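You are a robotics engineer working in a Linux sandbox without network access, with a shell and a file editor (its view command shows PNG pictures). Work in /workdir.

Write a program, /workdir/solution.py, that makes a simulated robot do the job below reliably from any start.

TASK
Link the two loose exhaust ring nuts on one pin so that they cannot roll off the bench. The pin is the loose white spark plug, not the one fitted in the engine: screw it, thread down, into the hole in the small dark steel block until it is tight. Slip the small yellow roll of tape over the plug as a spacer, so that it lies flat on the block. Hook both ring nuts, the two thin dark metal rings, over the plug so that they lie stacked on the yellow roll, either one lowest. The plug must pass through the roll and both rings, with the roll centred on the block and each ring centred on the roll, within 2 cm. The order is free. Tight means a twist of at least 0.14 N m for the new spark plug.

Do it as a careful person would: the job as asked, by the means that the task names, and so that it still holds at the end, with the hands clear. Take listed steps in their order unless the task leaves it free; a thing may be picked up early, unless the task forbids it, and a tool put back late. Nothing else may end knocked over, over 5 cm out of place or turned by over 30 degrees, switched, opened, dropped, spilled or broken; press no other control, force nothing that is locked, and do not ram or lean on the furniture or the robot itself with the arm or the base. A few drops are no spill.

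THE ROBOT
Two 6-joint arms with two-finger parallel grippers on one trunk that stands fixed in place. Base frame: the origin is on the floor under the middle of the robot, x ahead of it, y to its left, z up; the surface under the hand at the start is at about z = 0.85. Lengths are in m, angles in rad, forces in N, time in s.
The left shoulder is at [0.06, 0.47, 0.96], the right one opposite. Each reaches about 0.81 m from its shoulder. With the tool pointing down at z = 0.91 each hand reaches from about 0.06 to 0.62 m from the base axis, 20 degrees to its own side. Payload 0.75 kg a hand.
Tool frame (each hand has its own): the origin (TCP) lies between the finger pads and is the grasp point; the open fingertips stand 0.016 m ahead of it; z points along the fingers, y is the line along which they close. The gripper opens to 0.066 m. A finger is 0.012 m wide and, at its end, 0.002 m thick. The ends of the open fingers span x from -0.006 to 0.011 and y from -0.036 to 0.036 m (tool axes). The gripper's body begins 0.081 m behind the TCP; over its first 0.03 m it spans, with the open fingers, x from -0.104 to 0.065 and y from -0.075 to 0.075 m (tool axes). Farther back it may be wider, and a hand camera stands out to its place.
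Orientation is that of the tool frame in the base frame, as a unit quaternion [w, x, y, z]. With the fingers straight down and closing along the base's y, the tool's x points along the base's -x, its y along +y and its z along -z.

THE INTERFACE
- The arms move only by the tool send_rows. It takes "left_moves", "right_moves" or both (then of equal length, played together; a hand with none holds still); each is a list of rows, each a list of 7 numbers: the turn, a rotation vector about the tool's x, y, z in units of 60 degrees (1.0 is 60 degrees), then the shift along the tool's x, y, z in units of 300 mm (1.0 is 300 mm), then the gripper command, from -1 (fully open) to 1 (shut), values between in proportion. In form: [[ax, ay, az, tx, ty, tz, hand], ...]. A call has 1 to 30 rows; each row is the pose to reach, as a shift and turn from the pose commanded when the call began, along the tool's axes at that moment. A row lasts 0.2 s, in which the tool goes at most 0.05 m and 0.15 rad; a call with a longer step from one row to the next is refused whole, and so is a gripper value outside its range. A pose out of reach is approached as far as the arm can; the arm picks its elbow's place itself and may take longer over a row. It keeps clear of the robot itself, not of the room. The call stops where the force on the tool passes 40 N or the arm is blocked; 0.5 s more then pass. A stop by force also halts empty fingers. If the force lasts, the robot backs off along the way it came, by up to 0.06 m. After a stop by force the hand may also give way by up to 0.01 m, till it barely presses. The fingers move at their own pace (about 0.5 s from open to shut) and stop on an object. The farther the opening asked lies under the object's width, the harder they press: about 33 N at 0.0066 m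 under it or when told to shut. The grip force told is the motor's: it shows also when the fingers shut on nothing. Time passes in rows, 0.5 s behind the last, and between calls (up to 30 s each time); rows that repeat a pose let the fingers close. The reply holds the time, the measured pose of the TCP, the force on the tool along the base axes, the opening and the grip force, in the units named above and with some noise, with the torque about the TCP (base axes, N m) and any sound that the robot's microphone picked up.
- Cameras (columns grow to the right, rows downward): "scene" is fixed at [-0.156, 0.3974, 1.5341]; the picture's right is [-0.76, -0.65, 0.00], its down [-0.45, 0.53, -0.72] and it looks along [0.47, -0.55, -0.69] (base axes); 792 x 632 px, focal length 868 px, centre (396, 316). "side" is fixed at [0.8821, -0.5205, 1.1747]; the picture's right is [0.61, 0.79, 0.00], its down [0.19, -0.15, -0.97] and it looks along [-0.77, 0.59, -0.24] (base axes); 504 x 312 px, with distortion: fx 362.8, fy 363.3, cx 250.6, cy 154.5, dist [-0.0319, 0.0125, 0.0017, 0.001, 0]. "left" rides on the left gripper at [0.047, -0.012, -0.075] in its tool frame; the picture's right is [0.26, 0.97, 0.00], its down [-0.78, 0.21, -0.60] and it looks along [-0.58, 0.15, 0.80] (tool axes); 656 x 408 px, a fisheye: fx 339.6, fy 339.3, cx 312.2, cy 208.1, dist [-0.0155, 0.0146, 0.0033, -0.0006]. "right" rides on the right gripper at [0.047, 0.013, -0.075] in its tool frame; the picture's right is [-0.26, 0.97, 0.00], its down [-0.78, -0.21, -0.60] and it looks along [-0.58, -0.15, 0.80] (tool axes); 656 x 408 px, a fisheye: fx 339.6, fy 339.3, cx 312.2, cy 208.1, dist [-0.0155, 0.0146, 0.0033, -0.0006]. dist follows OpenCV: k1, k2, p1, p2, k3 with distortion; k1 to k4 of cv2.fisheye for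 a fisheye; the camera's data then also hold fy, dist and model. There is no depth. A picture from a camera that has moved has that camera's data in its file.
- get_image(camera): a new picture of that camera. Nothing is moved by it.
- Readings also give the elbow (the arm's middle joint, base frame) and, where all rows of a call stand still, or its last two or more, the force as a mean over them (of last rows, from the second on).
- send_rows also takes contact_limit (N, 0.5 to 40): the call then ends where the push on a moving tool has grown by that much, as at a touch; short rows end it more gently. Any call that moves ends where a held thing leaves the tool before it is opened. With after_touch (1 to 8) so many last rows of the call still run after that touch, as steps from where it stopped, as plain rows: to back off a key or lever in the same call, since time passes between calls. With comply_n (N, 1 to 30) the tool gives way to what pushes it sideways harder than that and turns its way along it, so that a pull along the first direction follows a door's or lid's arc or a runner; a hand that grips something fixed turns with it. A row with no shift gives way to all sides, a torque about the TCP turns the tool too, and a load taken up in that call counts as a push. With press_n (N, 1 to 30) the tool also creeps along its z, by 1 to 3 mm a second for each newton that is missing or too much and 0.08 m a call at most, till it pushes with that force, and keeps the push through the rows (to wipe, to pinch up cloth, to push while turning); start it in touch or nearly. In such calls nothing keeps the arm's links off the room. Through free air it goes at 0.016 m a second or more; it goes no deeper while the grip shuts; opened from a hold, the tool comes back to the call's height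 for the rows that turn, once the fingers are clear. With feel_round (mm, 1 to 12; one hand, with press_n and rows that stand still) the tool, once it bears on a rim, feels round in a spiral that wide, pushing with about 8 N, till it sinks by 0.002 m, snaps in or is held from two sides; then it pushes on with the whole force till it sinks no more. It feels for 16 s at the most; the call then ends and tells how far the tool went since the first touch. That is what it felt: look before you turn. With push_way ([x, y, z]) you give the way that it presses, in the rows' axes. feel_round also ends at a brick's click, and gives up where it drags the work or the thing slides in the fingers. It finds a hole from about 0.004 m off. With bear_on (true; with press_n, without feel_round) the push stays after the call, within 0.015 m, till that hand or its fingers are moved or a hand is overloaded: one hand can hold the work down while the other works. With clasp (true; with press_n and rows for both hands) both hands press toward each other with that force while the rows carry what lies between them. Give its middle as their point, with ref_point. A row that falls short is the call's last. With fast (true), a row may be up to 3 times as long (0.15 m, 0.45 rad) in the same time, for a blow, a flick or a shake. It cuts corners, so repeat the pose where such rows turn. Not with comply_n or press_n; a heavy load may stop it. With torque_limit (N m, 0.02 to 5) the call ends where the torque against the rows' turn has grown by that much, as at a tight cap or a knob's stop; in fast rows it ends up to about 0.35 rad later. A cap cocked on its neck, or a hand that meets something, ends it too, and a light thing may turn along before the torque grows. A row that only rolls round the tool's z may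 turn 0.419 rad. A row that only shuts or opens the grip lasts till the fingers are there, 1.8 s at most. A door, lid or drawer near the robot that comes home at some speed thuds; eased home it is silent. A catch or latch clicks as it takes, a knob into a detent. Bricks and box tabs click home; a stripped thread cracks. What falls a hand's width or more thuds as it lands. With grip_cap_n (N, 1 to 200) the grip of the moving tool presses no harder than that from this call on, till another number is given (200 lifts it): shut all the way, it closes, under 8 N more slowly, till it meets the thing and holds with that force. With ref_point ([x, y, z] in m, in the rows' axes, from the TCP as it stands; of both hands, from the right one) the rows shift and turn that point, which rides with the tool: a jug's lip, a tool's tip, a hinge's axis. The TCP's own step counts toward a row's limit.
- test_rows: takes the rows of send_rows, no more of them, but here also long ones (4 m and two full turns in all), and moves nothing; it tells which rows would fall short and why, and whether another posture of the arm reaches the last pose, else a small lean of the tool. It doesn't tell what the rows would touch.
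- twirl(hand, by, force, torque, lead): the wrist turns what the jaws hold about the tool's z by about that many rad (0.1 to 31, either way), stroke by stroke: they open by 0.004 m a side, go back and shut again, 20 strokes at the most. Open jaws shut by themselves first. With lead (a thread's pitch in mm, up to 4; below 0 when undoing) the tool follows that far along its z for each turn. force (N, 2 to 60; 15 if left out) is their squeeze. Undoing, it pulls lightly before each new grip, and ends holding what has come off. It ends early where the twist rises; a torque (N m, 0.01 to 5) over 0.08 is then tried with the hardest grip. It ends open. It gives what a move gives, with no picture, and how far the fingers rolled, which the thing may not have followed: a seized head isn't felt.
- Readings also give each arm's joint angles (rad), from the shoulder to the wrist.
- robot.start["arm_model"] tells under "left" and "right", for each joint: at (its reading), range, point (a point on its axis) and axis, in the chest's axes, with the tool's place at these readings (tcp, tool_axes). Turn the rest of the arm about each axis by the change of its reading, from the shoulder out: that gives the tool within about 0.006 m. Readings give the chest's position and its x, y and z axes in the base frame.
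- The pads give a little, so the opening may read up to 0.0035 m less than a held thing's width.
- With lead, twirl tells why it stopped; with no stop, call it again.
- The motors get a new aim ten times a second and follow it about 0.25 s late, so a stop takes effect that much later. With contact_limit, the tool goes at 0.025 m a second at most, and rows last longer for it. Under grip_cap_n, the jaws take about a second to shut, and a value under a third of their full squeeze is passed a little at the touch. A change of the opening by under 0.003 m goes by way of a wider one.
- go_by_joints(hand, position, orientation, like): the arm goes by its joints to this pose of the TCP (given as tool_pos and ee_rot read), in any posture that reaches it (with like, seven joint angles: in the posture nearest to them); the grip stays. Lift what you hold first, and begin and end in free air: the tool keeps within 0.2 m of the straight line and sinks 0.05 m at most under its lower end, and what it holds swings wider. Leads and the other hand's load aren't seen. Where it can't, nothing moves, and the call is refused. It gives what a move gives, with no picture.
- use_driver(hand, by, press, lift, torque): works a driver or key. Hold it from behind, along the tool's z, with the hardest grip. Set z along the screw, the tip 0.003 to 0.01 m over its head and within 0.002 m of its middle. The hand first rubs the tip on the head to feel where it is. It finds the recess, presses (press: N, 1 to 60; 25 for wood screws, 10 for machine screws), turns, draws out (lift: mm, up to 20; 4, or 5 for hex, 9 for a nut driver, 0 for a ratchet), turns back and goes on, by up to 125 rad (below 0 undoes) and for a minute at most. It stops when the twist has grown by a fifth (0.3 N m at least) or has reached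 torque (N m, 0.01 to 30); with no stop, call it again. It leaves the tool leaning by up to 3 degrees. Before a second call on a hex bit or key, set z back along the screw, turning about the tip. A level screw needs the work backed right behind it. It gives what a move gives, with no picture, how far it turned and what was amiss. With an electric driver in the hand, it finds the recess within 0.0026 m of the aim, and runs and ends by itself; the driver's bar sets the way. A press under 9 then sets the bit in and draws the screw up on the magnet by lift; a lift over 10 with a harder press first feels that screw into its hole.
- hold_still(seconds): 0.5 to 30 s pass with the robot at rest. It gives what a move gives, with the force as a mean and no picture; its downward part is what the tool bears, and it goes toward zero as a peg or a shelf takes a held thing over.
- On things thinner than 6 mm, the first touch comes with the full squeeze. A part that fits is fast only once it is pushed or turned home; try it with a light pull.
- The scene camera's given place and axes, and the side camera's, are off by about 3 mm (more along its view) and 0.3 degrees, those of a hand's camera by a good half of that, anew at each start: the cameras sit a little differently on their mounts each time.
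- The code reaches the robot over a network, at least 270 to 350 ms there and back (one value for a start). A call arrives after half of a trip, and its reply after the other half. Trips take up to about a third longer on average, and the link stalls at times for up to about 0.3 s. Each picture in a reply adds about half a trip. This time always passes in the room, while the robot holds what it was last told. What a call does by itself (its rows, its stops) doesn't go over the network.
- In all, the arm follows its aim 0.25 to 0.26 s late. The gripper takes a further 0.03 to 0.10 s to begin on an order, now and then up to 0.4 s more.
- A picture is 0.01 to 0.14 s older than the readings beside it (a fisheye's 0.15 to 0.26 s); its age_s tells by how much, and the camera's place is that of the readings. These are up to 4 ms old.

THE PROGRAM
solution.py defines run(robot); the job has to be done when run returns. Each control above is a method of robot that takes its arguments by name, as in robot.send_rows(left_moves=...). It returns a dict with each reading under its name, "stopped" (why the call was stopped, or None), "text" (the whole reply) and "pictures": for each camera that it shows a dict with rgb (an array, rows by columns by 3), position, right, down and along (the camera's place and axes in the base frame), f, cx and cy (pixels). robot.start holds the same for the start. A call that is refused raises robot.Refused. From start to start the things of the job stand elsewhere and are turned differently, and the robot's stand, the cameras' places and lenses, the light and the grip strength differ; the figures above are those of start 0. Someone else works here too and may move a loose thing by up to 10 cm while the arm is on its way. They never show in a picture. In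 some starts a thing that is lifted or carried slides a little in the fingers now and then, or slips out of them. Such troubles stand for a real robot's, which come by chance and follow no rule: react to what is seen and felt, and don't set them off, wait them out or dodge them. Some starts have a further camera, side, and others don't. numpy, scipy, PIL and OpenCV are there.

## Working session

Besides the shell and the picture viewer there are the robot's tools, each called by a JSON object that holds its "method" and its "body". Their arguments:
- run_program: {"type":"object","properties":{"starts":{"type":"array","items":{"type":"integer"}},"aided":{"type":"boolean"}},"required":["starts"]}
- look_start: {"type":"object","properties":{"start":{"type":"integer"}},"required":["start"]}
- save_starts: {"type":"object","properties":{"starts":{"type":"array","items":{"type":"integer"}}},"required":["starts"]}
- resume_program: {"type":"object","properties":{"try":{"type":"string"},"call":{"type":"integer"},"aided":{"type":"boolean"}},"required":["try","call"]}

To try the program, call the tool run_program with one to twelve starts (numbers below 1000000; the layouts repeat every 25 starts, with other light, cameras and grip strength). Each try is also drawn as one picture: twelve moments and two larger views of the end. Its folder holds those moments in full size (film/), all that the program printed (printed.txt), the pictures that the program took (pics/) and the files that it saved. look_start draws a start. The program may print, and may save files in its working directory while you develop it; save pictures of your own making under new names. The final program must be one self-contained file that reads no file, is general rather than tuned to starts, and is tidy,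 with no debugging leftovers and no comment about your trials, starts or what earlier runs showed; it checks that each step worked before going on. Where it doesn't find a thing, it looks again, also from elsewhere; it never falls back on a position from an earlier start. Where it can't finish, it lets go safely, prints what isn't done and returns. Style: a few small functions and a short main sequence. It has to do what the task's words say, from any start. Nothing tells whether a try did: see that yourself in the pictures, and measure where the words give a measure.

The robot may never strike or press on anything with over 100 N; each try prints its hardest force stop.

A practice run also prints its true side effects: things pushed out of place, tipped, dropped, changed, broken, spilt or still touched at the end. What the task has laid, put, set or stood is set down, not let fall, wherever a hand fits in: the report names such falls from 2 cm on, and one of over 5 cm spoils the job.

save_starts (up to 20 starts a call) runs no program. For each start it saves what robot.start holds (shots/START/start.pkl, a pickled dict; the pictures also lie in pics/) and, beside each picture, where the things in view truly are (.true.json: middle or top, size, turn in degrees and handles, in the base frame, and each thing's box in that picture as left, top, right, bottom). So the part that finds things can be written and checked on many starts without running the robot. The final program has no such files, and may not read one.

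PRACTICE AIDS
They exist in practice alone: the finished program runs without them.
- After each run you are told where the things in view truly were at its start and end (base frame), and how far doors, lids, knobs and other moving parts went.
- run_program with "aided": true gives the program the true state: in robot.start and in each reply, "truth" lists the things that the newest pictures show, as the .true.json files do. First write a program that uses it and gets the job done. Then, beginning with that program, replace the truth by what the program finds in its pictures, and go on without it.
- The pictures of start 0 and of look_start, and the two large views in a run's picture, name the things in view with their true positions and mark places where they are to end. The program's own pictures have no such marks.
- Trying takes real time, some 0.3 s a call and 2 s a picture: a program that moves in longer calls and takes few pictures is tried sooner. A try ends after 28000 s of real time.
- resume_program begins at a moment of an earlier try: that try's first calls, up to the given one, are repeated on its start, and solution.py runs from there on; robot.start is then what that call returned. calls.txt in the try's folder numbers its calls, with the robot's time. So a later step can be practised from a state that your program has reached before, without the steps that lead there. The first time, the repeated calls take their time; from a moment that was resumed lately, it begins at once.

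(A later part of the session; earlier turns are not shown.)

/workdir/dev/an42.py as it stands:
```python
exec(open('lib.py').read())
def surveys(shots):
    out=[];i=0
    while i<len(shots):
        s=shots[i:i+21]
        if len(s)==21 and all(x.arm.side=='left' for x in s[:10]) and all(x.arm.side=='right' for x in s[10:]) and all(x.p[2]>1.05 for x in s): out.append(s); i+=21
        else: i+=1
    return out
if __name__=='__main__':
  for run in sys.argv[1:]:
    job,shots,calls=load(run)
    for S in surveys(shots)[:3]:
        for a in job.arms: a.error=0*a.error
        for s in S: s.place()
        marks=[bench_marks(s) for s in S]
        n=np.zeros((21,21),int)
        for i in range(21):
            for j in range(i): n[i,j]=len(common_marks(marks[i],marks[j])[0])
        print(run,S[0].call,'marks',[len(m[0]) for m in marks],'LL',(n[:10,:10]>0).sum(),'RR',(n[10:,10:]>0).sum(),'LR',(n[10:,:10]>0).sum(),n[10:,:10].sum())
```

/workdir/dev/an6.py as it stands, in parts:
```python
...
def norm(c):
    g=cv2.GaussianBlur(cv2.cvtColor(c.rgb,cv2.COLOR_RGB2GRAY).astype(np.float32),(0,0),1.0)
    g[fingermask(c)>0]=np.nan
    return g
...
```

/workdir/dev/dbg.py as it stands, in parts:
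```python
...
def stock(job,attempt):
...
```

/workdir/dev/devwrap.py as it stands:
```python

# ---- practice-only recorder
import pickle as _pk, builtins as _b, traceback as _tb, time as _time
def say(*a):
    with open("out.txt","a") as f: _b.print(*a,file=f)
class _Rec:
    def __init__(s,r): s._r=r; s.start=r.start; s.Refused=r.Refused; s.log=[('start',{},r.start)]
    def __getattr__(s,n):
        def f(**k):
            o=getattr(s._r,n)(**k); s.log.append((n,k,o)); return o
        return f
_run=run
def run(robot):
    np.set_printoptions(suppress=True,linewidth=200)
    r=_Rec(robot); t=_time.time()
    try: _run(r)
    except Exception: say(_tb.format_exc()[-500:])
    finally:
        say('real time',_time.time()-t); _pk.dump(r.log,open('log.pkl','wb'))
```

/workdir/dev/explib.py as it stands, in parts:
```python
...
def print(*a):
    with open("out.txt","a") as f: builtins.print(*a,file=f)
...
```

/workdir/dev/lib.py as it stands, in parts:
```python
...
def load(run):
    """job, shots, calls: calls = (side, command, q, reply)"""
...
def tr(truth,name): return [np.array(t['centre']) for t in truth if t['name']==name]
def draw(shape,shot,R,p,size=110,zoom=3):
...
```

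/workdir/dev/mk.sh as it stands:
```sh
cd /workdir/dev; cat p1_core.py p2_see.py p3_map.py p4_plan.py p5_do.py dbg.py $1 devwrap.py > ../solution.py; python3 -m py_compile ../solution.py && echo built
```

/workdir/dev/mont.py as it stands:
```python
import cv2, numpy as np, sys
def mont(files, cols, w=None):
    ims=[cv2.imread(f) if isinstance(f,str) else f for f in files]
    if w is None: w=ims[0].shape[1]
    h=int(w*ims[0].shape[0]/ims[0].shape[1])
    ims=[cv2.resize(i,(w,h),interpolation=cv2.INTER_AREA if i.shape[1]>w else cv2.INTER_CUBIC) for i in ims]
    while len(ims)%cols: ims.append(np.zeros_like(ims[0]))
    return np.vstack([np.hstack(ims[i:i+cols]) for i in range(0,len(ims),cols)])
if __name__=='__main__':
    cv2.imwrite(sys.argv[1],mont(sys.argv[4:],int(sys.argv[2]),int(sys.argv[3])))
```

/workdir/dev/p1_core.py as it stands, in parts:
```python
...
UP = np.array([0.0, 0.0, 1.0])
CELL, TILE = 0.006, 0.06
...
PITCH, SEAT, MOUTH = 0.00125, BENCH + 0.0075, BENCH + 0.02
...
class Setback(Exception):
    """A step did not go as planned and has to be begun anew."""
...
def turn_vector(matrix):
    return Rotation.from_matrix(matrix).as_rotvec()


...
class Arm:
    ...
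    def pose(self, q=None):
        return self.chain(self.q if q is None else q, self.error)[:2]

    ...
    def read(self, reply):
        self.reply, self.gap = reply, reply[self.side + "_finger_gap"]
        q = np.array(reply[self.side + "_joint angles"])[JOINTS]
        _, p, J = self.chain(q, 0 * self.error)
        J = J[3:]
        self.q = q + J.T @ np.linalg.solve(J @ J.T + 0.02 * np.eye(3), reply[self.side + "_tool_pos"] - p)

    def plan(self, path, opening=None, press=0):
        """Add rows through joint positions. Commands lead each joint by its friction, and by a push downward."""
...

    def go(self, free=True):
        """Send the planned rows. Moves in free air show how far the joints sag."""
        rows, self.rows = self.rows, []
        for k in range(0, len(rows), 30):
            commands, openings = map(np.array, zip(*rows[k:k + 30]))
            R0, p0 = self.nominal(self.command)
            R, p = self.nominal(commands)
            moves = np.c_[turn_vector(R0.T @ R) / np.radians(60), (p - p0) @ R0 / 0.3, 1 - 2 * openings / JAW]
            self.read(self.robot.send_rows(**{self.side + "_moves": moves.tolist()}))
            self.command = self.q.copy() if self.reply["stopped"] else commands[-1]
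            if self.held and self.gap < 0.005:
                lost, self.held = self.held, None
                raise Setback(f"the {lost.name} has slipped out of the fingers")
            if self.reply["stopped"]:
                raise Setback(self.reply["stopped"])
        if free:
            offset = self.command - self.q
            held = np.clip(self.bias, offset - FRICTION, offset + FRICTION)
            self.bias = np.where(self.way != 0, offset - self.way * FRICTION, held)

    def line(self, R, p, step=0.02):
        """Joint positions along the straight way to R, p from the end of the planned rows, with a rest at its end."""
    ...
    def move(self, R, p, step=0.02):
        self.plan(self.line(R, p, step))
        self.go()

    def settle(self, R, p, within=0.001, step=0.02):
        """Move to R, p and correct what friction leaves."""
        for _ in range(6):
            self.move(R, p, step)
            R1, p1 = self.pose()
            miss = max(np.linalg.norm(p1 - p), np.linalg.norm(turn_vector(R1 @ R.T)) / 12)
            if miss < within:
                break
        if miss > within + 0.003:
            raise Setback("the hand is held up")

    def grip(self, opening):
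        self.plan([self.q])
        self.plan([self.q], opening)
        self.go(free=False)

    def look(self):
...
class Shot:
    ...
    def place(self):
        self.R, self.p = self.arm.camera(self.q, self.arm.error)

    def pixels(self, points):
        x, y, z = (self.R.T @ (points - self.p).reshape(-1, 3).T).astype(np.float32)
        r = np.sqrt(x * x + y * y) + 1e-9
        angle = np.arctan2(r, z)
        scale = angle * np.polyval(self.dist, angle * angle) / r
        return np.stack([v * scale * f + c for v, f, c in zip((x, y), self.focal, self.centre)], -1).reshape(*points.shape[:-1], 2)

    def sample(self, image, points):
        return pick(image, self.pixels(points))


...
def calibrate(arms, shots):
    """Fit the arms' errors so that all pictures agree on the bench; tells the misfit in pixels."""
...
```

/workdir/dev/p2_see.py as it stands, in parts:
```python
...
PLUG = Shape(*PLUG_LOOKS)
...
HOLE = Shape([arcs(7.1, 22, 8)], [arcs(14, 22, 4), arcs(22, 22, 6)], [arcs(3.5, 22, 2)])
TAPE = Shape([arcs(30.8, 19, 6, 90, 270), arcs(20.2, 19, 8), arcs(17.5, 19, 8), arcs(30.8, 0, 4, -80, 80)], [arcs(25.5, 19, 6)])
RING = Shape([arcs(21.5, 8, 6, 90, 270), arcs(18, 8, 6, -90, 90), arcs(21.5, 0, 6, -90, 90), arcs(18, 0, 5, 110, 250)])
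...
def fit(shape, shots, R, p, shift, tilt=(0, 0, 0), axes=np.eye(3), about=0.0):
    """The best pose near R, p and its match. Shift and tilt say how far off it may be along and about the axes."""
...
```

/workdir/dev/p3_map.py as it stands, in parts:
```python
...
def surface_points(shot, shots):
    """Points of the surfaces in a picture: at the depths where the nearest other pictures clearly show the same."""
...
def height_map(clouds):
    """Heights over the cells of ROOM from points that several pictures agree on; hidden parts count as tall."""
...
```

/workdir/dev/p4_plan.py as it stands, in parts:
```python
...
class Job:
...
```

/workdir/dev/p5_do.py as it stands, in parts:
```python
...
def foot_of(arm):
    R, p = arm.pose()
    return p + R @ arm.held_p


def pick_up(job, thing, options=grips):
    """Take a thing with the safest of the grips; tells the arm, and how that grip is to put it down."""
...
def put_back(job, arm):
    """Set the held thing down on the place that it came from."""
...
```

View /tmp/a.png

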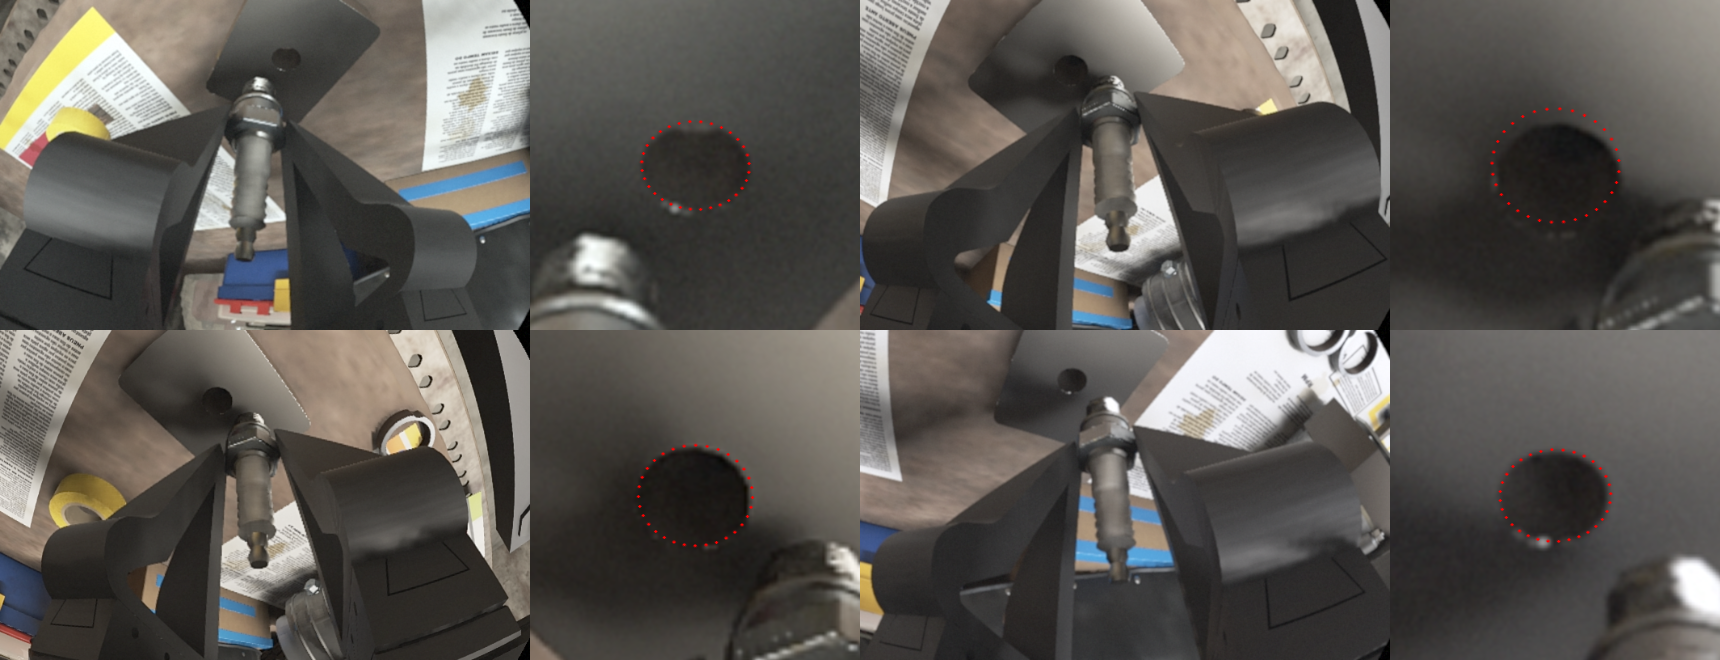

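```bash
cd /workdir/dev; cat > an48.py <<'E'
exec(open('lib.py').read())
rng=np.random.default_rng(0)
names={'spark plug stand':(HOLE,0.011),'new spark plug':(PLUG,0.0365),'insulating tape':(TAPE,0.0095),'exhaust ring nut':(RING,0.004)}
res={n:([],[]) for n in names}
for run in ['018_start0','018_start3','019_start0','019_start20','019_start6','019_start12','019_start14','019_start9']:
    job,shots,calls=load(run)
    close=[s for s in shots if s.p[2]<1.06 and s.call<(340 if run[-2:] in('t0','t6','20','t3') else 30)][:14]
    for s in close:
        T=[t for t in s.truth if t['name'] in names]
        for t in T:
            shape,h=names[t['name']]; c=np.array(t['centre'])
            if abs(c[2]-h-0.85)>0.003 and not (shape is PLUG and abs(c[2]-0.894)<0.002): continue
            p=np.r_[c[:2],0.85 if abs(c[2]-h-0.85)<0.003 else SEAT]
            uv=s.pixels(p[None])[0]
            if np.linalg.norm(p-s.p)>0.24 or (abs(uv-s.centre)>s.centre-30).any() or np.isnan(s.sample(s.grey,p[None,None])).any(): continue
            if shape is HOLE and any(o['name']=='new spark plug' and np.linalg.norm((o['centre']-c)[:2])<0.008 and o['centre'][2]<0.91 for o in T): pass
            else: res[t['name']][0].append(round(fit(shape,[s],np.eye(3),p,(0.003,0.003,0))[2],2))
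            n=0
            for k in range(20):
                q=p+np.r_[rng.uniform(-0.1,0.1,2),0]
                if min(np.linalg.norm((q-o['centre'])[:2]) for o in T)<0.06 or q[0]<0.3 or np.isnan(s.sample(s.grey,q[None,None])).any(): continue
                res[t['name']][1].append(round(fit(shape,[s],np.eye(3),q,(0.003,0.003,0))[2],2)); n+=1
                if n==2: break
for n,(a,b) in res.items(): print(n,'\n true',np.sort(a),'\n false',len(b),np.percentile(b,[50,75,90,95,100]))
E
time python3 an48.py
```

```text
spark plug stand 
 true [0.34 0.36 0.38 0.44 0.47 0.5  0.52 0.53 0.55 0.56 0.57 0.58 0.65 0.67 0.68 0.68 0.7  0.72 0.72 0.78] 
 false 88 [0.175  0.23   0.31   0.3265 0.41  ]
new spark plug 
 true [0.23 0.38 0.41 0.44 0.48 0.48 0.49 0.49 0.51 0.52 0.52 0.53 0.53 0.54 0.54 0.57 0.57] 
 false 34 [0.135 0.23  0.277 0.317 0.41 ]
insulating tape 
 true [0.45 0.5  0.51 0.52 0.53 0.59 0.63] 
 false 14 [0.085 0.11  0.157 0.174 0.2  ]
exhaust ring nut 
 true [0.27 0.32 0.36 0.37 0.46 0.47 0.5  0.51 0.56 0.64] 
 false 6 [0.1    0.14   0.155  0.1575 0.16  ]
real	0m17.641s
user	0m15.535s
sys	0m2.117s
```

```bash
cd /workdir/dev; cat > an49.py <<'E'
exec(open('lib.py').read())
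exec(open('an42.py').read().split("if __name__")[0].split("\n",1)[1])
os.makedirs('hm',exist_ok=True)
for run in sys.argv[1:]:
    job,shots,calls=load(run); S=surveys(shots)[0]
    for a in job.arms: a.error=0*a.error
    for s in S: s.place()
    t=time.time(); m=calibrate(job.arms,S); t1=time.time()
    h=height_map([surface_points(s,S) for s in S])
    print(run,m,t1-t,time.time()-t1)
    pickle.dump((h,[a.error for a in job.arms]),open(f'hm/{run}.pkl','wb'))
E
(python3 an49.py 015_start0 015_start12 015_start14 &  python3 an49.py 015_start20 015_start6 015_start9; wait)
cat > an50.py <<'E'
exec(open('lib.py').read())
ims=[]
fp=[(0.3879,0.2371),(0.3474,0.3865),(0.305,0.3412),(0.4505,0.3818),(0.6038,-0.1515),(0.33,0.39),(0.31,0.43)]
for f in sorted(glob.glob('hm/*.pkl')):
    h=pickle.load(open(f,'rb'))[0]
    im=cv2.applyColorMap((np.clip((h-0.83)/0.3,0,1)**0.6*255).astype(np.uint8),cv2.COLORMAP_TURBO)
    im=cv2.resize(im,None,fx=4,fy=4,interpolation=cv2.INTER_NEAREST)
    for x,y in fp: cv2.circle(im,(int((y+0.5)/CELL*4),int((x-0.21)/CELL*4)),4,(255,255,255),1)
    log=pickle.load(open('/workdir/runs/'+f[3:-4]+'/log.pkl','rb'))
    T={}
    for n,k,o in log[:46]:
        for t in o.get('truth',[]): T[(t['name'],round(t['centre'][1],2))]=t
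    for t in T.values():
        if t['name'] in('new spark plug','spark plug stand','insulating tape','exhaust ring nut'):
            x,y=t['centre'][:2]; cv2.circle(im,(int((y+0.5)/CELL*4),int((x-0.21)/CELL*4)),3,(0,0,0),-1)
    ims.append(im[::-1,::-1].copy())
cv2.imwrite('/tmp/a.png',mont(ims,2))
E
python3 an50.py
```

```text
015_start20 0.3637198632160317 8.063010215759277 12.71138310432434
015_start6 0.4182844191736407 6.720355272293091 11.40601134300232
015_start9 0.3530771281713597 9.639598608016968 12.284478664398193
015_start0 0.38510033639218166 7.972855091094971 12.62545895576477
015_start12 0.3880747910774892 7.39020848274231 11.481992483139038
015_start14 0.4000005802538068 9.225796461105347 12.229175329208374
```

View /tmp/a.png

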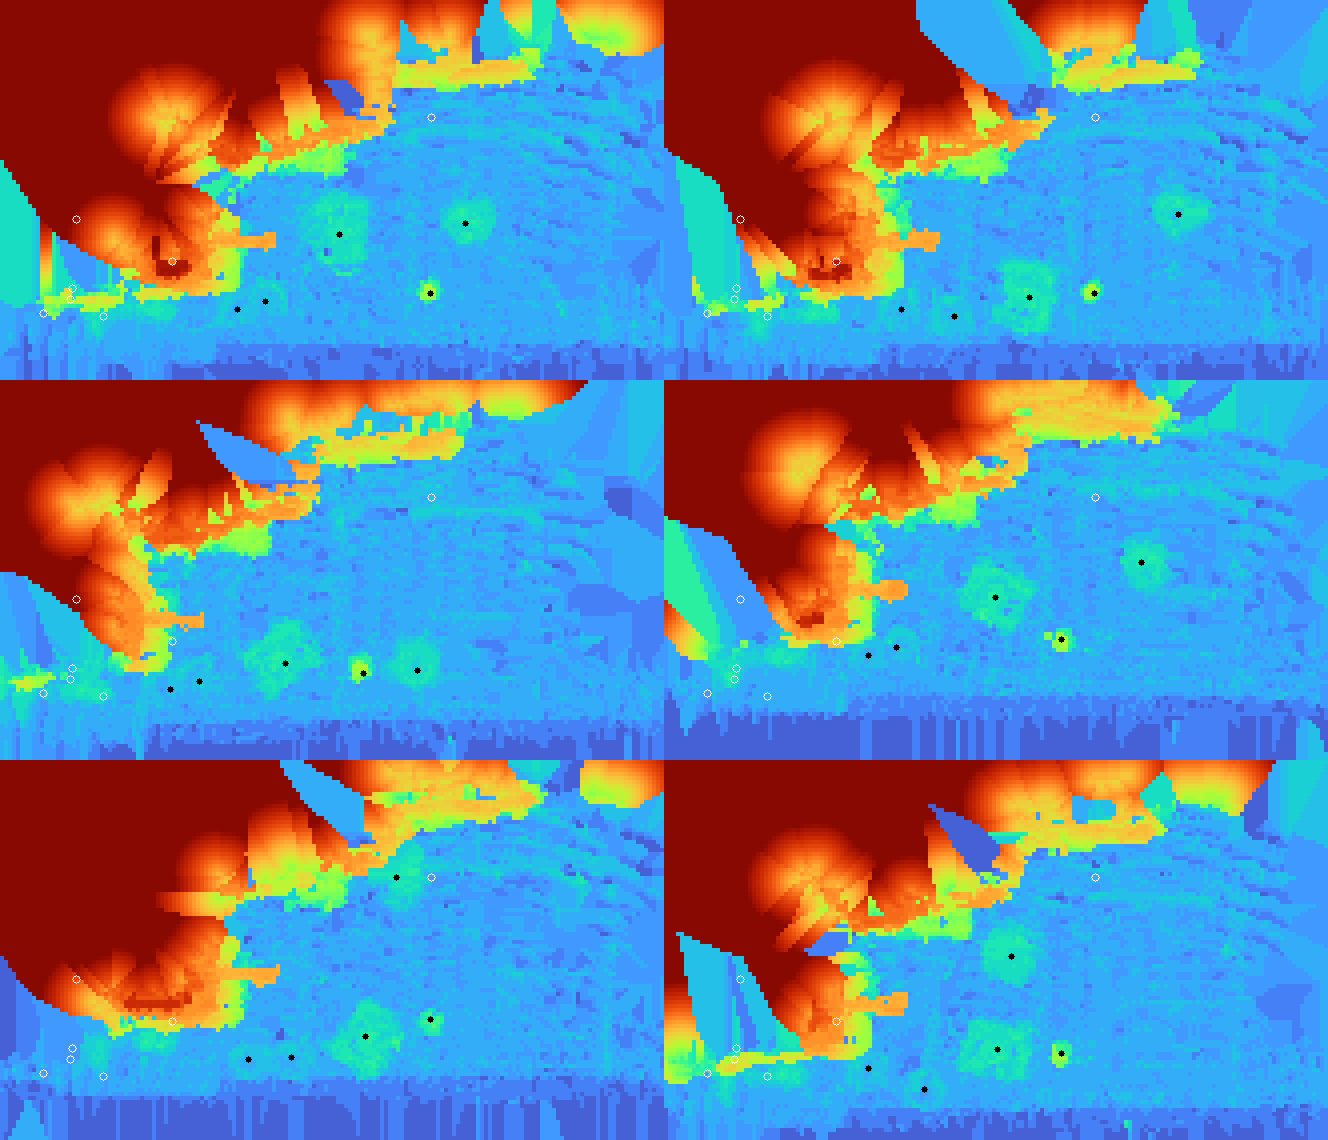

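```bash
cd /workdir/dev; for f in p1_core p2_see p3_map p4_plan p5_do; do cp $f.py $f.v19; done
python3 - <<'E'
import re
def sub(f,a,b,n=1):
    s=open(f).read(); assert s.count(a)>=1,(f,a); open(f,'w').write(s.replace(a,b) if n==0 else s.replace(a,b,n))
f='p1_core.py'
sub(f,'''    def go(self, free=True):
        """Send the planned rows. Moves in free air show how far the joints sag."""''','''    def go(self, free=True, **options):
        """Send the planned rows. Moves in free air show how far the joints sag."""''')
sub(f,'''self.robot.send_rows(**{self.side + "_moves": moves.tolist()})''','''self.robot.send_rows(**{self.side + "_moves": moves.tolist()}, **options)''')
sub(f,'''    def settle(self, R, p, within=0.001, step=0.02):
        """Move to R, p and correct what friction leaves."""
        for _ in range(6):
            self.move(R, p, step)
            R1, p1 = self.pose()
            miss = max(np.linalg.norm(p1 - p), np.linalg.norm(turn_vector(R1 @ R.T)) / 12)
            if miss < within:
                break
        if miss > within + 0.003:
            raise Setback("the hand is held up")

    def grip(self, opening):
        self.plan([self.q])
        self.plan([self.q], opening)
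        self.go(free=False)
''','''    def miss(self, R, p):
        axes, place = self.pose()
        return max(np.linalg.norm((place - p) * [1, 1, 0.6]), np.linalg.norm(turn_vector(axes @ R.T)) / 12)

    def settle(self, R, p, within=0.001, step=0.02):
        """Move to R, p and correct what friction leaves."""
        for _ in range(6):
            if self.miss(R, p) > within:
                self.move(R, p, step)
        if self.miss(R, p) > within + 0.003:
            raise Setback("the hand is held up")

    def grip(self, opening, **options):
        self.plan([self.q])
        self.plan([self.q], opening)
        self.go(free=False, **options)
''')
E
cat > t_release.py <<'E'

def let_go(arm, opening):
    R, p = arm.pose()
    arm.held = None
    if VARIANT[0] == 2:
        arm.plan(arm.line(R, p + 0.001 * UP)); arm.go(free=False)
    if VARIANT[0]:
        arm.grip(0, grip_cap_n=1.5)
    arm.grip(opening)
    say("RELEASE", VARIANT[0], np.round((arm.pose()[1] - p) * 1e3, 1), [(t['centre'], t['tilt']) for t in arm.reply['truth'] if t['name'] == 'new spark plug'])
    arm.plan(arm.line(R, p - 0.06 * R[:, 2])); arm.go(grip_cap_n=200)
VARIANT=[1]; DEEP=[0.008]
_gp=grip_place
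def grip_place(R, thing, foot):
    return _gp(R, thing, foot) + (DEEP[0] * R[..., 2] if thing.name == 'plug' else 0)
def run(robot):
    job = Job(robot); stock(job, 0)
    for v in (1, 1, 2, 1, 2, 1, 2, 0, 0):
        VARIANT[0] = v
        arm, lean = pick_up(job, job.plug)
        say("LIFTED", arm.gap, np.round(foot_of(arm) + 0.0365 * UP, 4), [(t['centre'], t['tilt']) for t in arm.reply['truth'] if t['name'] == 'new spark plug'])
        put_back(job, arm)
        if [t['tilt'] for t in arm.reply['truth'] if t['name'] == 'new spark plug'][0] > 30: break
E
sh mk.sh t_release.py
```

```text
built
```

{"method": "run_program", "body": {"starts": [6,12,9,0], "aided": true}}

```text
start 6: the program ran to its end; ended at 223 s after 129 calls; force stops 0; side effects: none; picture: runs/020_start6/film.png
truly, at the start (base frame, m): spark plug stand middle [0.365, -0.052, 0.861], turned 141.0 degrees; insulating tape middle [0.603, -0.099, 0.86], turned -164.0 degrees; exhaust ring nut middle [0.333, 0.059, 0.854], turned 168.0 degrees; exhaust ring nut middle [0.331, 0.123, 0.855], turned 104.0 degrees; new spark plug middle [0.39, -0.15, 0.887], turned -90.0 degrees; drive sprocket middle [0.389, 0.257, 0.929], turned to 0.0 degrees (shut 0.0, open 360.0); black air filter middle [0.446, 0.287, 1.068], turned -91.0 degrees; air box cover middle [0.447, 0.288, 1.079], turned -91.0 degrees; oil filler cap middle [0.506, 0.228, 1.029], turned -90.0 degrees; gear lever middle [0.366, 0.275, 0.865], turned to -0.0 degrees (shut 0.0, open 24.0); yellow-edged page middle [0.457, 0.189, 0.85], its own corners [[0.34, 0.341, 0.85], [0.324, 0.051, 0.85], [0.573, 0.037, 0.85], [0.59, 0.327, 0.85]], 100% lying open; moped engine middle [0.475, 0.32, 0.953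], turned -90.0 degrees; sale page middle [0.474, -0.265, 0.85], its own corners [[0.326, -0.118, 0.85], [0.321, -0.407, 0.854], [0.621, -0.413, 0.85], [0.626, -0.123, 0.85]], 100% lying open; flywheel middle [0.391, 0.369, 0.924], turned to 0.4 degrees (shut 0.0, open 360.0); advert page middle [0.437, 0.29, 0.85], its own corners [[0.296, 0.408, 0.85], [0.289, 0.183, 0.853], [0.578, 0.172, 0.85], [0.586, 0.397, 0.85]], 100% lying open; black saddle middle [0.661, 0.055, 0.986], turned -91.0 degrees
truly, at the end (base frame, m): spark plug stand middle [0.365, -0.052, 0.861], turned 141.0 degrees; insulating tape middle [0.605, -0.099, 0.86], turned -162.0 degrees; exhaust ring nut middle [0.333, 0.059, 0.854], turned 168.0 degrees; exhaust ring nut middle [0.331, 0.123, 0.855], turned 104.0 degrees; new spark plug middle [0.39, -0.151, 0.887], turned -77.0 degrees; sale page middle [0.474, -0.263, 0.85], its own corners [[0.329, -0.113, 0.85], [0.319, -0.403, 0.854], [0.619, -0.413, 0.85], [0.629, -0.124, 0.85]], 100% lying open; air box cover middle [0.447, 0.288, 1.079], turned -91.0 degrees; black air filter middle [0.446, 0.287, 1.068], turned -91.0 degrees; yellow latch middle [0.715, -0.154, 0.93], turned to -0.0 degrees (shut 0.0, open 80.0); flywheel middle [0.391, 0.369, 0.924], turned to 0.4 degrees (shut 0.0, open 360.0); left red clip middle [0.721, -0.199, 0.954], turned to -0.0 degrees (shut 0.0, open 80.0); right red clip middle [0.721, -0.249, 0.954], turned to -0.0 degrees (shut 0.0, open 80.0); taped carton middle [0.639, 0.086, 0.881], turned -91.0 degrees; yellow-edged page middle [0.457, 0.189, 0.85], its own corners [[0.34, 0.341, 0.85], [0.324, 0.051, 0.85], [0.573, 0.037, 0.85], [0.59, 0.327, 0.85]], 100% lying open; black saddle middle [0.661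, 0.055, 0.986], turned -91.0 degrees; gear lever middle [0.366, 0.275, 0.865], turned to -0.0 degrees (shut 0.0, open 24.0)
truly, parts that move: drive sprocket turns from 0 (shut) to 360 (open) degrees: 0 at the start, 0 to 0 on the way, 0 at the end; gear lever turns from 0 (shut) to 24 (open) degrees: -0 at the start, -0 to -0 on the way, -0 at the end; flywheel turns from 0 (shut) to 360 (open) degrees: 0.4 at the start, 0.4 to 0.4 on the way, 0.4 at the end; yellow latch turns from 0 (shut) to 80 (open) degrees: -0 at the start, -0 to -0 on the way, -0 at the end; left red clip turns from 0 (shut) to 80 (open) degrees: -0 at the start, -0 to -0 on the way, -0 at the end; right red clip turns from 0 (shut) to 80 (open) degrees: -0 at the start, -0 to -0 on the way, -0 at the end

start 12: the program ran to its end; ended at 238 s after 135 calls; force stops 0; side effects: none; picture: runs/020_start12/film.png
truly, at the start (base frame, m): spark plug stand middle [0.333, -0.052, 0.861], turned -10.0 degrees; insulating tape middle [0.458, -0.275, 0.86], turned -5.0 degrees; exhaust ring nut middle [0.305, 0.061, 0.855], turned 0.0 degrees; exhaust ring nut middle [0.316, 0.14, 0.855], turned 142.0 degrees; sale page middle [0.424, -0.265, 0.85], its own corners [[0.276, -0.118, 0.85], [0.272, -0.407, 0.854], [0.571, -0.413, 0.85], [0.576, -0.123, 0.85]], 100% lying open; oil filler cap middle [0.456, 0.228, 1.029], turned -90.0 degrees; drive sprocket middle [0.339, 0.257, 0.929], turned to 0.0 degrees (shut 0.0, open 360.0); black air filter middle [0.396, 0.287, 1.068], turned -91.0 degrees; air box cover middle [0.397, 0.288, 1.079], turned -91.0 degrees; new spark plug middle [0.34, -0.15, 0.887], turned -90.0 degrees; yellow-edged page middle [0.407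, 0.189, 0.85], its own corners [[0.29, 0.341, 0.85], [0.274, 0.051, 0.85], [0.523, 0.037, 0.85], [0.54, 0.327, 0.85]], 100% lying open; gear lever middle [0.316, 0.275, 0.865], turned to -0.0 degrees (shut 0.0, open 24.0); right red clip middle [0.671, -0.249, 0.954], turned to -0.0 degrees (shut 0.0, open 80.0); left red clip middle [0.671, -0.199, 0.954], turned to -0.0 degrees (shut 0.0, open 80.0); moped engine middle [0.425, 0.32, 0.953], turned -90.0 degrees; advert page middle [0.387, 0.29, 0.85], its own corners [[0.246, 0.408, 0.85], [0.239, 0.183, 0.853], [0.528, 0.172, 0.85], [0.536, 0.397, 0.85]], 100% lying open
truly, at the end (base frame, m): spark plug stand middle [0.333, -0.052, 0.861], turned -10.0 degrees; insulating tape middle [0.458, -0.275, 0.86], turned -4.0 degrees; exhaust ring nut middle [0.305, 0.061, 0.855], turned 0.0 degrees; exhaust ring nut middle [0.316, 0.14, 0.855], turned 142.0 degrees; new spark plug middle [0.338, -0.159, 0.887], turned -70.0 degrees; sale page middle [0.424, -0.266, 0.85], its own corners [[0.275, -0.119, 0.85], [0.273, -0.409, 0.854], [0.573, -0.412, 0.85], [0.575, -0.122, 0.85]], 100% lying open; air box cover middle [0.397, 0.288, 1.079], turned -91.0 degrees; black air filter middle [0.396, 0.287, 1.068], turned -91.0 degrees; flywheel middle [0.341, 0.369, 0.924], turned to 0.4 degrees (shut 0.0, open 360.0); drive sprocket middle [0.339, 0.257, 0.929], turned to 0.0 degrees (shut 0.0, open 360.0); yellow latch middle [0.665, -0.154, 0.93], turned to -0.0 degrees (shut 0.0, open 80.0); left red clip middle [0.671, -0.199, 0.954], turned to -0.0 degrees (shut 0.0, open 80.0); gear lever middle [0.316, 0.275, 0.865], turned to -0.0 degrees (shut 0.0, open 24.0); right red clip middle [0.671, -0.249, 0.954],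 turned to -0.0 degrees (shut 0.0, open 80.0); oil filler cap middle [0.456, 0.228, 1.029], turned -90.0 degrees; moped engine middle [0.425, 0.32, 0.953], turned -90.0 degrees
truly, parts that move: drive sprocket turns from 0 (shut) to 360 (open) degrees: 0 at the start, 0 to 0 on the way, 0 at the end; gear lever turns from 0 (shut) to 24 (open) degrees: -0 at the start, -0 to -0 on the way, -0 at the end; right red clip turns from 0 (shut) to 80 (open) degrees: -0 at the start, -0 to -0 on the way, -0 at the end; left red clip turns from 0 (shut) to 80 (open) degrees: -0 at the start, -0 to -0 on the way, -0 at the end; flywheel turns from 0 (shut) to 360 (open) degrees: 0.4 at the start, 0.4 to 0.4 on the way, 0.4 at the end; yellow latch turns from 0 (shut) to 80 (open) degrees: -0 at the start, -0 to -0 on the way, -0 at the end

start 9: the program ran to its end; ended at 253 s after 145 calls; force stops 0; side effects: none; picture: runs/020_start9/film.png
truly, at the start (base frame, m): spark plug stand middle [0.346, -0.005, 0.861], turned 79.0 degrees; insulating tape middle [0.485, -0.025, 0.859], turned 52.0 degrees; exhaust ring nut middle [0.286, 0.105, 0.854], turned -19.0 degrees; exhaust ring nut middle [0.317, 0.19, 0.855], turned 142.0 degrees; new spark plug middle [0.34, -0.1, 0.887], turned -90.0 degrees; air box cover middle [0.397, 0.338, 1.079], turned -91.0 degrees; black air filter middle [0.396, 0.337, 1.068], turned -91.0 degrees; oil filler cap middle [0.456, 0.278, 1.029], turned -90.0 degrees; drive sprocket middle [0.339, 0.307, 0.929], turned to 0.0 degrees (shut 0.0, open 360.0); sale page middle [0.424, -0.215, 0.85], its own corners [[0.276, -0.068, 0.85], [0.272, -0.357, 0.854], [0.571, -0.363, 0.85], [0.576, -0.073, 0.85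]], 100% lying open; yellow-edged page middle [0.407, 0.239, 0.85], its own corners [[0.29, 0.391, 0.85], [0.274, 0.101, 0.85], [0.523, 0.087, 0.85], [0.54, 0.377, 0.85]], 100% lying open; gear lever middle [0.316, 0.325, 0.865], turned to -0.0 degrees (shut 0.0, open 24.0); moped engine middle [0.425, 0.37, 0.953], turned -90.0 degrees; flywheel middle [0.341, 0.419, 0.924], turned to 0.4 degrees (shut 0.0, open 360.0); advert page middle [0.387, 0.34, 0.85], its own corners [[0.246, 0.458, 0.85], [0.239, 0.233, 0.853], [0.528, 0.222, 0.85], [0.536, 0.447, 0.85]], 100% lying open; black saddle middle [0.612, 0.105, 0.986], turned -91.0 degrees
truly, at the end (base frame, m): spark plug stand middle [0.346, -0.005, 0.861], turned 79.0 degrees; insulating tape middle [0.485, -0.025, 0.859], turned 52.0 degrees; exhaust ring nut middle [0.286, 0.105, 0.854], turned -19.0 degrees; exhaust ring nut middle [0.317, 0.19, 0.855], turned 142.0 degrees; new spark plug middle [0.339, -0.089, 0.887], turned -64.0 degrees; sale page middle [0.424, -0.214, 0.85], its own corners [[0.274, -0.068, 0.85], [0.273, -0.358, 0.854], [0.573, -0.359, 0.85], [0.574, -0.069, 0.85]], 100% lying open; air box cover middle [0.397, 0.338, 1.079], turned -91.0 degrees; black air filter middle [0.396, 0.337, 1.068], turned -91.0 degrees; drive sprocket middle [0.339, 0.307, 0.929], turned to 0.0 degrees (shut 0.0, open 360.0); flywheel middle [0.341, 0.419, 0.924], turned to 0.4 degrees (shut 0.0, open 360.0); yellow latch middle [0.665, -0.104, 0.93], turned to -0.0 degrees (shut 0.0, open 80.0); oil filler cap middle [0.456, 0.278, 1.029], turned -90.0 degrees; gear lever middle [0.316, 0.325, 0.865], turned to -0.0 degrees (shut 0.0, open 24.0); left red clip middle [0.671, -0.149, 0.954], turned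 to -0.0 degrees (shut 0.0, open 80.0); moped engine middle [0.425, 0.37, 0.953], turned -90.0 degrees; taped carton middle [0.589, 0.136, 0.881], turned -91.0 degrees
truly, parts that move: drive sprocket turns from 0 (shut) to 360 (open) degrees: 0 at the start, 0 to 0 on the way, 0 at the end; gear lever turns from 0 (shut) to 24 (open) degrees: -0 at the start, -0 to -0 on the way, -0 at the end; flywheel turns from 0 (shut) to 360 (open) degrees: 0.4 at the start, 0.4 to 0.4 on the way, 0.4 at the end; yellow latch turns from 0 (shut) to 80 (open) degrees: -0 at the start, -0 to -0 on the way, -0 at the end; left red clip turns from 0 (shut) to 80 (open) degrees: -0 at the start, -0 to -0 on the way, -0 at the end; right red clip turns from 0 (shut) to 80 (open) degrees: -0 at the start, -0 to -0 on the way, -0 at the end

start 0: the program ran to its end; ended at 238 s after 142 calls; force stops 0; side effects: none; picture: runs/020_start0/film.png
truly, at the start (base frame, m): spark plug stand middle [0.428, -0.013, 0.861], turned 177.0 degrees; insulating tape middle [0.445, -0.203, 0.86], turned -161.0 degrees; exhaust ring nut middle [0.328, 0.097, 0.855], turned 167.0 degrees; exhaust ring nut middle [0.316, 0.14, 0.855], turned 142.0 degrees; oil filler cap middle [0.456, 0.228, 1.029], turned -90.0 degrees; air box cover middle [0.397, 0.288, 1.079], turned -91.0 degrees; black air filter middle [0.396, 0.287, 1.068], turned -91.0 degrees; new spark plug middle [0.34, -0.15, 0.887], turned -90.0 degrees; drive sprocket middle [0.339, 0.257, 0.929], turned to 0.0 degrees (shut 0.0, open 360.0); yellow-edged page middle [0.407, 0.189, 0.85], its own corners [[0.29, 0.341, 0.85], [0.274, 0.051, 0.85], [0.523, 0.037, 0.85], [0.54, 0.327, 0.85]],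 100% lying open; gear lever middle [0.316, 0.275, 0.865], turned to -0.0 degrees (shut 0.0, open 24.0); moped engine middle [0.425, 0.32, 0.953], turned -90.0 degrees; sale page middle [0.424, -0.265, 0.85], its own corners [[0.276, -0.118, 0.85], [0.272, -0.407, 0.854], [0.571, -0.413, 0.85], [0.576, -0.123, 0.85]], 100% lying open; advert page middle [0.387, 0.29, 0.85], its own corners [[0.246, 0.408, 0.85], [0.239, 0.183, 0.853], [0.528, 0.173, 0.85], [0.536, 0.397, 0.85]], 100% lying open; flywheel middle [0.341, 0.369, 0.924], turned to 0.4 degrees (shut 0.0, open 360.0); black saddle middle [0.607, 0.054, 0.986], turned -90.0 degrees
truly, at the end (base frame, m): spark plug stand middle [0.428, -0.013, 0.861], turned 177.0 degrees; insulating tape middle [0.444, -0.203, 0.86], turned -158.0 degrees; exhaust ring nut middle [0.328, 0.097, 0.855], turned 167.0 degrees; exhaust ring nut middle [0.316, 0.14, 0.855], turned 142.0 degrees; new spark plug middle [0.335, -0.152, 0.887], turned -73.0 degrees; sale page middle [0.425, -0.266, 0.85], its own corners [[0.272, -0.125, 0.85], [0.279, -0.415, 0.854], [0.579, -0.408, 0.85], [0.572, -0.118, 0.85]], 100% lying open; air box cover middle [0.397, 0.288, 1.079], turned -91.0 degrees; black air filter middle [0.396, 0.287, 1.068], turned -91.0 degrees; flywheel middle [0.341, 0.369, 0.924], turned to 0.4 degrees (shut 0.0, open 360.0); drive sprocket middle [0.339, 0.257, 0.929], turned to 0.0 degrees (shut 0.0, open 360.0); yellow latch middle [0.665, -0.154, 0.93], turned to -0.0 degrees (shut 0.0, open 80.0); gear lever middle [0.316, 0.275, 0.865], turned to -0.0 degrees (shut 0.0, open 24.0); left red clip middle [0.671, -0.199, 0.954], turned to -0.0 degrees (shut 0.0, open 80.0); moped engine middle [0.425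, 0.32, 0.953], turned -90.0 degrees; oil filler cap middle [0.456, 0.228, 1.029], turned -90.0 degrees; right red clip middle [0.671, -0.249, 0.954], turned to -0.0 degrees (shut 0.0, open 80.0)
truly, parts that move: drive sprocket turns from 0 (shut) to 360 (open) degrees: 0 at the start, 0 to 0 on the way, 0 at the end; gear lever turns from 0 (shut) to 24 (open) degrees: -0 at the start, -0 to -0 on the way, -0 at the end; flywheel turns from 0 (shut) to 360 (open) degrees: 0.4 at the start, 0.4 to 0.4 on the way, 0.4 at the end; brake arm turns from 0 (shut) to 25 (open) degrees: -0 at the start, -0 to -0 on the way, -0 at the end; yellow latch turns from 0 (shut) to 80 (open) degrees: -0 at the start, -0 to -0 on the way, -0 at the end; left red clip turns from 0 (shut) to 80 (open) degrees: -0 at the start, -0 to -0 on the way, -0 at the end; right red clip turns from 0 (shut) to 80 (open) degrees: -0 at the start, -0 to -0 on the way, -0 at the end
```

```bash
cd /workdir/runs; for s in 6 12 9 0; do echo "== $s"; grep "RELEASE\|LIFTED\|Error" 020_start$s/out.txt | paste - - | cut -c1-200; done
```

```text
== 6
LIFTED 0.0208 [ 0.384  -0.1536  0.9516] [([0.39, -0.15, 0.952], 1)]	RELEASE 1 [-0.5  2.3 -0.6] [([0.39, -0.148, 0.887], 0)]
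LIFTED 0.0201 [ 0.3846 -0.1513  0.9506] [([0.389, -0.149, 0.951], 1)]	RELEASE 1 [-0.3 -0.4 -2.8] [([0.391, -0.149, 0.887], 0)]
LIFTED 0.0189 [ 0.3859 -0.1525  0.9512] [([0.391, -0.149, 0.952], 1)]	RELEASE 2 [ 0.2 -0.8  1.2] [([0.39, -0.15, 0.887], 0)]
LIFTED 0.0189 [ 0.383  -0.1536  0.948 ] [([0.388, -0.15, 0.948], 1)]	RELEASE 1 [ 1.5 -0.1 -0.1] [([0.391, -0.15, 0.887], 0)]
LIFTED 0.0189 [ 0.3856 -0.1522  0.9506] [([0.39, -0.149, 0.951], 0)]	RELEASE 2 [ 1.3 -0.4  2.5] [([0.392, -0.149, 0.887], 0)]
LIFTED 0.0189 [ 0.3881 -0.1536  0.9514] [([0.393, -0.15, 0.952], 1)]	RELEASE 1 [-0.2 -0.3 -1.7] [([0.391, -0.15, 0.887], 0)]
LIFTED 0.0189 [ 0.3862 -0.1536  0.9504] [([0.39, -0.151, 0.951], 1)]	RELEASE 2 [0.1 0.4 7. ] [([0.39, -0.15, 0.887], 0)]
LIFTED 0.0189 [ 0.3862 -0.1537  0.9501] [([0.391, -0.15, 0.95], 1)]	RELEASE 0 [1.2 0.9 0.2] [([0.389, -0.151, 0.887], 0)]
LIFTED 0.0189 [ 0.3844 -0.153   0.9497] [([0.389, -0.151, 0.95], 1)]	RELEASE 0 [-0.7  1.   0.6] [([0.39, -0.151, 0.887], 0)]
== 12
LIFTED 0.0211 [ 0.3344 -0.1552  0.9531] [([0.331, -0.159, 0.954], 0)]	RELEASE 1 [-0.2 -0.3 -0.4] [([0.341, -0.15, 0.887], 0)]
LIFTED 0.0211 [ 0.3361 -0.1555  0.951 ] [([0.333, -0.159, 0.951], 0)]	RELEASE 1 [-0.8  0.  -0.4] [([0.34, -0.15, 0.887], 0)]
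LIFTED 0.0208 [ 0.3324 -0.157   0.9507] [([0.33, -0.16, 0.951], 1)]	RELEASE 2 [1.8 2.  0.4] [([0.341, -0.149, 0.887], 0)]
LIFTED 0.0208 [ 0.3366 -0.1531  0.9512] [([0.333, -0.157, 0.952], 0)]	RELEASE 1 [-0.1  0.1 -0.7] [([0.341, -0.149, 0.887], 0)]
LIFTED 0.019 [ 0.3361 -0.155   0.9543] [([0.333, -0.159, 0.955], 1)]	RELEASE 2 [-1.   0.9  0.5] [([0.342, -0.149, 0.887], 0)]
LIFTED 0.019 [ 0.3344 -0.1548  0.9529] [([0.332, -0.158, 0.954], 1)]	RELEASE 1 [-1.1  0.6 -0.4] [([0.339, -0.152, 0.887], 0)]
LIFTED 0.0187 [ 0.3328 -0.1592  0.9515] [([0.33, -0.163, 0.952], 0)]	RELEASE 2 [0.2 0.3 0.7] [([0.341, -0.154, 0.887], 0)]
LIFTED 0.0187 [ 0.3345 -0.1601  0.9495] [([0.332, -0.163, 0.95], 1)]	RELEASE 0 [-1.1  0.5 -0.3] [([0.34, -0.155, 0.887], 0)]
LIFTED 0.0187 [ 0.3336 -0.1616  0.9498] [([0.331, -0.165, 0.95], 1)]	RELEASE 0 [-0.   0.3 -0.2] [([0.338, -0.159, 0.887], 0)]
== 9
LIFTED 0.0217 [ 0.3277 -0.1114  0.9462] [([0.331, -0.112, 0.947], 1)]	RELEASE 1 [-1.3 -1.2  0.2] [([0.339, -0.1, 0.887], 0)]
LIFTED 0.0214 [ 0.3294 -0.1098  0.955 ] [([0.332, -0.111, 0.956], 1)]	RELEASE 1 [-0.8 -2.8 -0.8] [([0.338, -0.103, 0.887], 0)]
LIFTED 0.0167 [ 0.333  -0.1026  0.9486] [([0.331, -0.114, 0.949], 1)]	RELEASE 2 [-0.3  0.6  2.9] [([0.341, -0.091, 0.887], 0)]
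LIFTED 0.0211 [ 0.3303 -0.1011  0.9477] [([0.334, -0.101, 0.948], 1)]	RELEASE 1 [-0.4 -0.4  0.1] [([0.34, -0.091, 0.887], 0)]
LIFTED 0.0211 [ 0.3302 -0.0987  0.9517] [([0.333, -0.1, 0.952], 0)]	RELEASE 2 [-0.3  0.7  0.5] [([0.338, -0.088, 0.887], 0)]
LIFTED 0.0198 [ 0.3281 -0.0931  0.9482] [([0.327, -0.098, 0.949], 1)]	RELEASE 1 [ 0.5  1.  -0.5] [([0.338, -0.086, 0.887], 0)]
LIFTED 0.0192 [ 0.3281 -0.0924  0.9483] [([0.329, -0.096, 0.949], 1)]	RELEASE 2 [-0.1 -0.7  2.2] [([0.341, -0.086, 0.887], 0)]
LIFTED 0.0192 [ 0.3316 -0.094   0.9548] [([0.334, -0.095, 0.956], 0)]	RELEASE 0 [ 0.5 -0.2  0.1] [([0.34, -0.088, 0.887], 0)]
LIFTED 0.0189 [ 0.329  -0.0964  0.9497] [([0.332, -0.097, 0.951], 1)]	RELEASE 0 [ 0.1 -0.5  0.9] [([0.339, -0.089, 0.887], 0)]
== 0
LIFTED 0.0211 [ 0.3257 -0.167   0.9473] [([0.324, -0.169, 0.948], 1)]	RELEASE 1 [0.4 0.4 0.1] [([0.337, -0.153, 0.887], 1)]
LIFTED 0.0211 [ 0.322  -0.1701  0.9483] [([0.322, -0.17, 0.949], 0)]	RELEASE 1 [-1.2  0.4 -0.6] [([0.337, -0.15, 0.887], 0)]
LIFTED 0.0211 [ 0.3208 -0.1674  0.9486] [([0.319, -0.169, 0.949], 0)]	RELEASE 2 [-1.   0.4  0.2] [([0.338, -0.148, 0.887], 0)]
LIFTED 0.0211 [ 0.3241 -0.1643  0.9516] [([0.323, -0.166, 0.952], 0)]	RELEASE 1 [ 0.2 -0.1 -0.2] [([0.34, -0.148, 0.887], 0)]
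LIFTED 0.0209 [ 0.3278 -0.1622  0.9493] [([0.326, -0.164, 0.95], 0)]	RELEASE 2 [ 0.  -1.2  0.4] [([0.341, -0.148, 0.887], 0)]
LIFTED 0.0206 [ 0.3267 -0.1644  0.9535] [([0.325, -0.166, 0.954], 1)]	RELEASE 1 [-0.2  0.4 -0.4] [([0.342, -0.147, 0.887], 0)]
LIFTED 0.0187 [ 0.3282 -0.1627  0.9489] [([0.327, -0.164, 0.95], 1)]	RELEASE 2 [-1.   0.2  0.1] [([0.342, -0.147, 0.887], 0)]
LIFTED 0.0187 [ 0.3261 -0.164   0.9482] [([0.325, -0.165, 0.949], 1)]	RELEASE 0 [-0.7 -0.5 -0.4] [([0.337, -0.151, 0.887], 0)]
LIFTED 0.0187 [ 0.3231 -0.1666  0.949 ] [([0.322, -0.168, 0.95], 1)]	RELEASE 0 [-1.4 -0.7  0. ] [([0.335, -0.152, 0.887], 0)]
```

```bash
cd /workdir/runs; grep "confirm\|hold\|choice" 020_start9/out.txt | cut -c1-200 | head -20; cd ../dev; cat > an51.py <<'E'
exec(open('lib.py').read())
job,shots,calls=load('020_start9'); ims=[]
for s in shots[:12]:
    c=tr(s.truth,'new spark plug')[0]; p=c-[0.0035,-0.0008,0.037]
    if s.gap>0.03: 
        R,p1,sc=fit(PLUG,[s],np.eye(3),p,(0.001,0.001,0)); R2,p2,sc2=fit(PLUG,[s],np.eye(3),p+[0.005,0.009,0],(0.003,0.003,0))
        print(s.call,(p1-p)*1e3,sc,(p2-p)*1e3,sc2)
        ims+=[draw(PLUG,s,R,p1,130,3),draw(PLUG,s,R2,p2,130,3)]
cv2.imwrite('/tmp/a.png',mont(ims,4))
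E
python3 an51.py
```

```text
  choice take the plug cost 0.2 ['right', (53, 10), 10]
  confirm plug [ 0.5 -0.8  0. ] 0.48 far [ 1. -1.  0.] 0.48 
  hold [array([-0.8, -0.5, -0. ]), array([ 0., -0., -0.]), np.float64(0.51)] [array([-3.7, -0.1,  0.9]), array([-0., -2.,  0.]), np.float64(0.53)] 0.0217
  choice take the plug cost 0.2 ['right', (53, 10), 10]
  confirm plug [-1.5 -0.7  0. ] 0.50 far [-1. -1.  0.] 0.50 
  hold [array([-0.6, -0.1, -0.1]), array([ 0., -0., -0.]), np.float64(0.5)] [array([-0.3, -0.1, -0.9]), array([ 0., -1., -0.]), np.float64(0.5)] 0.0214
  choice take the plug cost 0.2 ['right', (63, 10), 10]
  confirm plug [2.4 9.3 0. ] 0.42 far [ 3. 10.  0.] 0.42 
  hold [array([-2. , -0.9, -0.1]), array([ 2., -0., -0.]), np.float64(0.13)] [array([12. , -0.4, -3.1]), array([ 1., -1., -0.]), np.float64(0.38)] 0.0164
  choice take the plug cost 0.2 ['right', (54, 10), 10]
  confirm plug [-0.   0.5  0. ] 0.56 far [0. 1. 0.] 0.56 
  hold [array([-0.9, -0.3, -0.1]), array([ 0., -1., -0.]), np.float64(0.54)] [array([-3.5, -0.4, -0.9]), array([ 1., -4., -0.]), np.float64(0.54)] 0.0211
  choice take the plug cost 0.2 ['right', (54, 10), 10]
  confirm plug [-1.3  0.6  0. ] 0.48 far [-1.  1.  0.] 0.48 
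  hold [array([ 0.8, -0.5, -0.5]), array([ 1.,  1., -0.]), np.float64(0.54)] [array([ 1.2, -0.3, -1.6]), array([ 1., -0., -0.]), np.float64(0.55)] 0.0211
  choice take the plug cost 0.2 ['right', (54, 10), 10]
  confirm plug [0.3 8.  0. ] 0.41 far [146.  59.   0.] 0.43 
  hold [array([1.3, 1.1, 0.7]), array([-1., -2.,  0.]), np.float64(0.45)] [array([1. , 1.1, 1.6]), array([-1., -1.,  0.]), np.float64(0.45)] 0.0198
  choice take the plug cost 0.2 ['right', (55, 10), 10]
  confirm plug [0.4 0.2 0. ] 0.42 far [0. 0. 0.] 0.42 
3 [0.7827 0.3311 0.    ] 0.47915270749260397 [0.7823 0.3642 0.    ] 0.4790661755730124
22 [ 0.3361 -0.2636  0.    ] 0.496553757611443 [-1.8129 10.8678  0.    ] 0.33826464765212116
39 [0.4588 0.5926 0.    ] 0.4356383996851304 [ 3.9949 12.6594  0.    ] 0.4162087019752054
54 [0.691 0.58  0.   ] 0.5628374604617848 [0.7118 0.5954 0.    ] 0.5628868551815257
72 [0.4223 1.1572 0.    ] 0.48302706550149355 [-2.1952  4.3716  0.    ] 0.42579966432908
87 [0.7196 2.0549 0.    ] 0.46119053223553824 [2.7106 6.1647 0.    ] 0.40835247320287366
```

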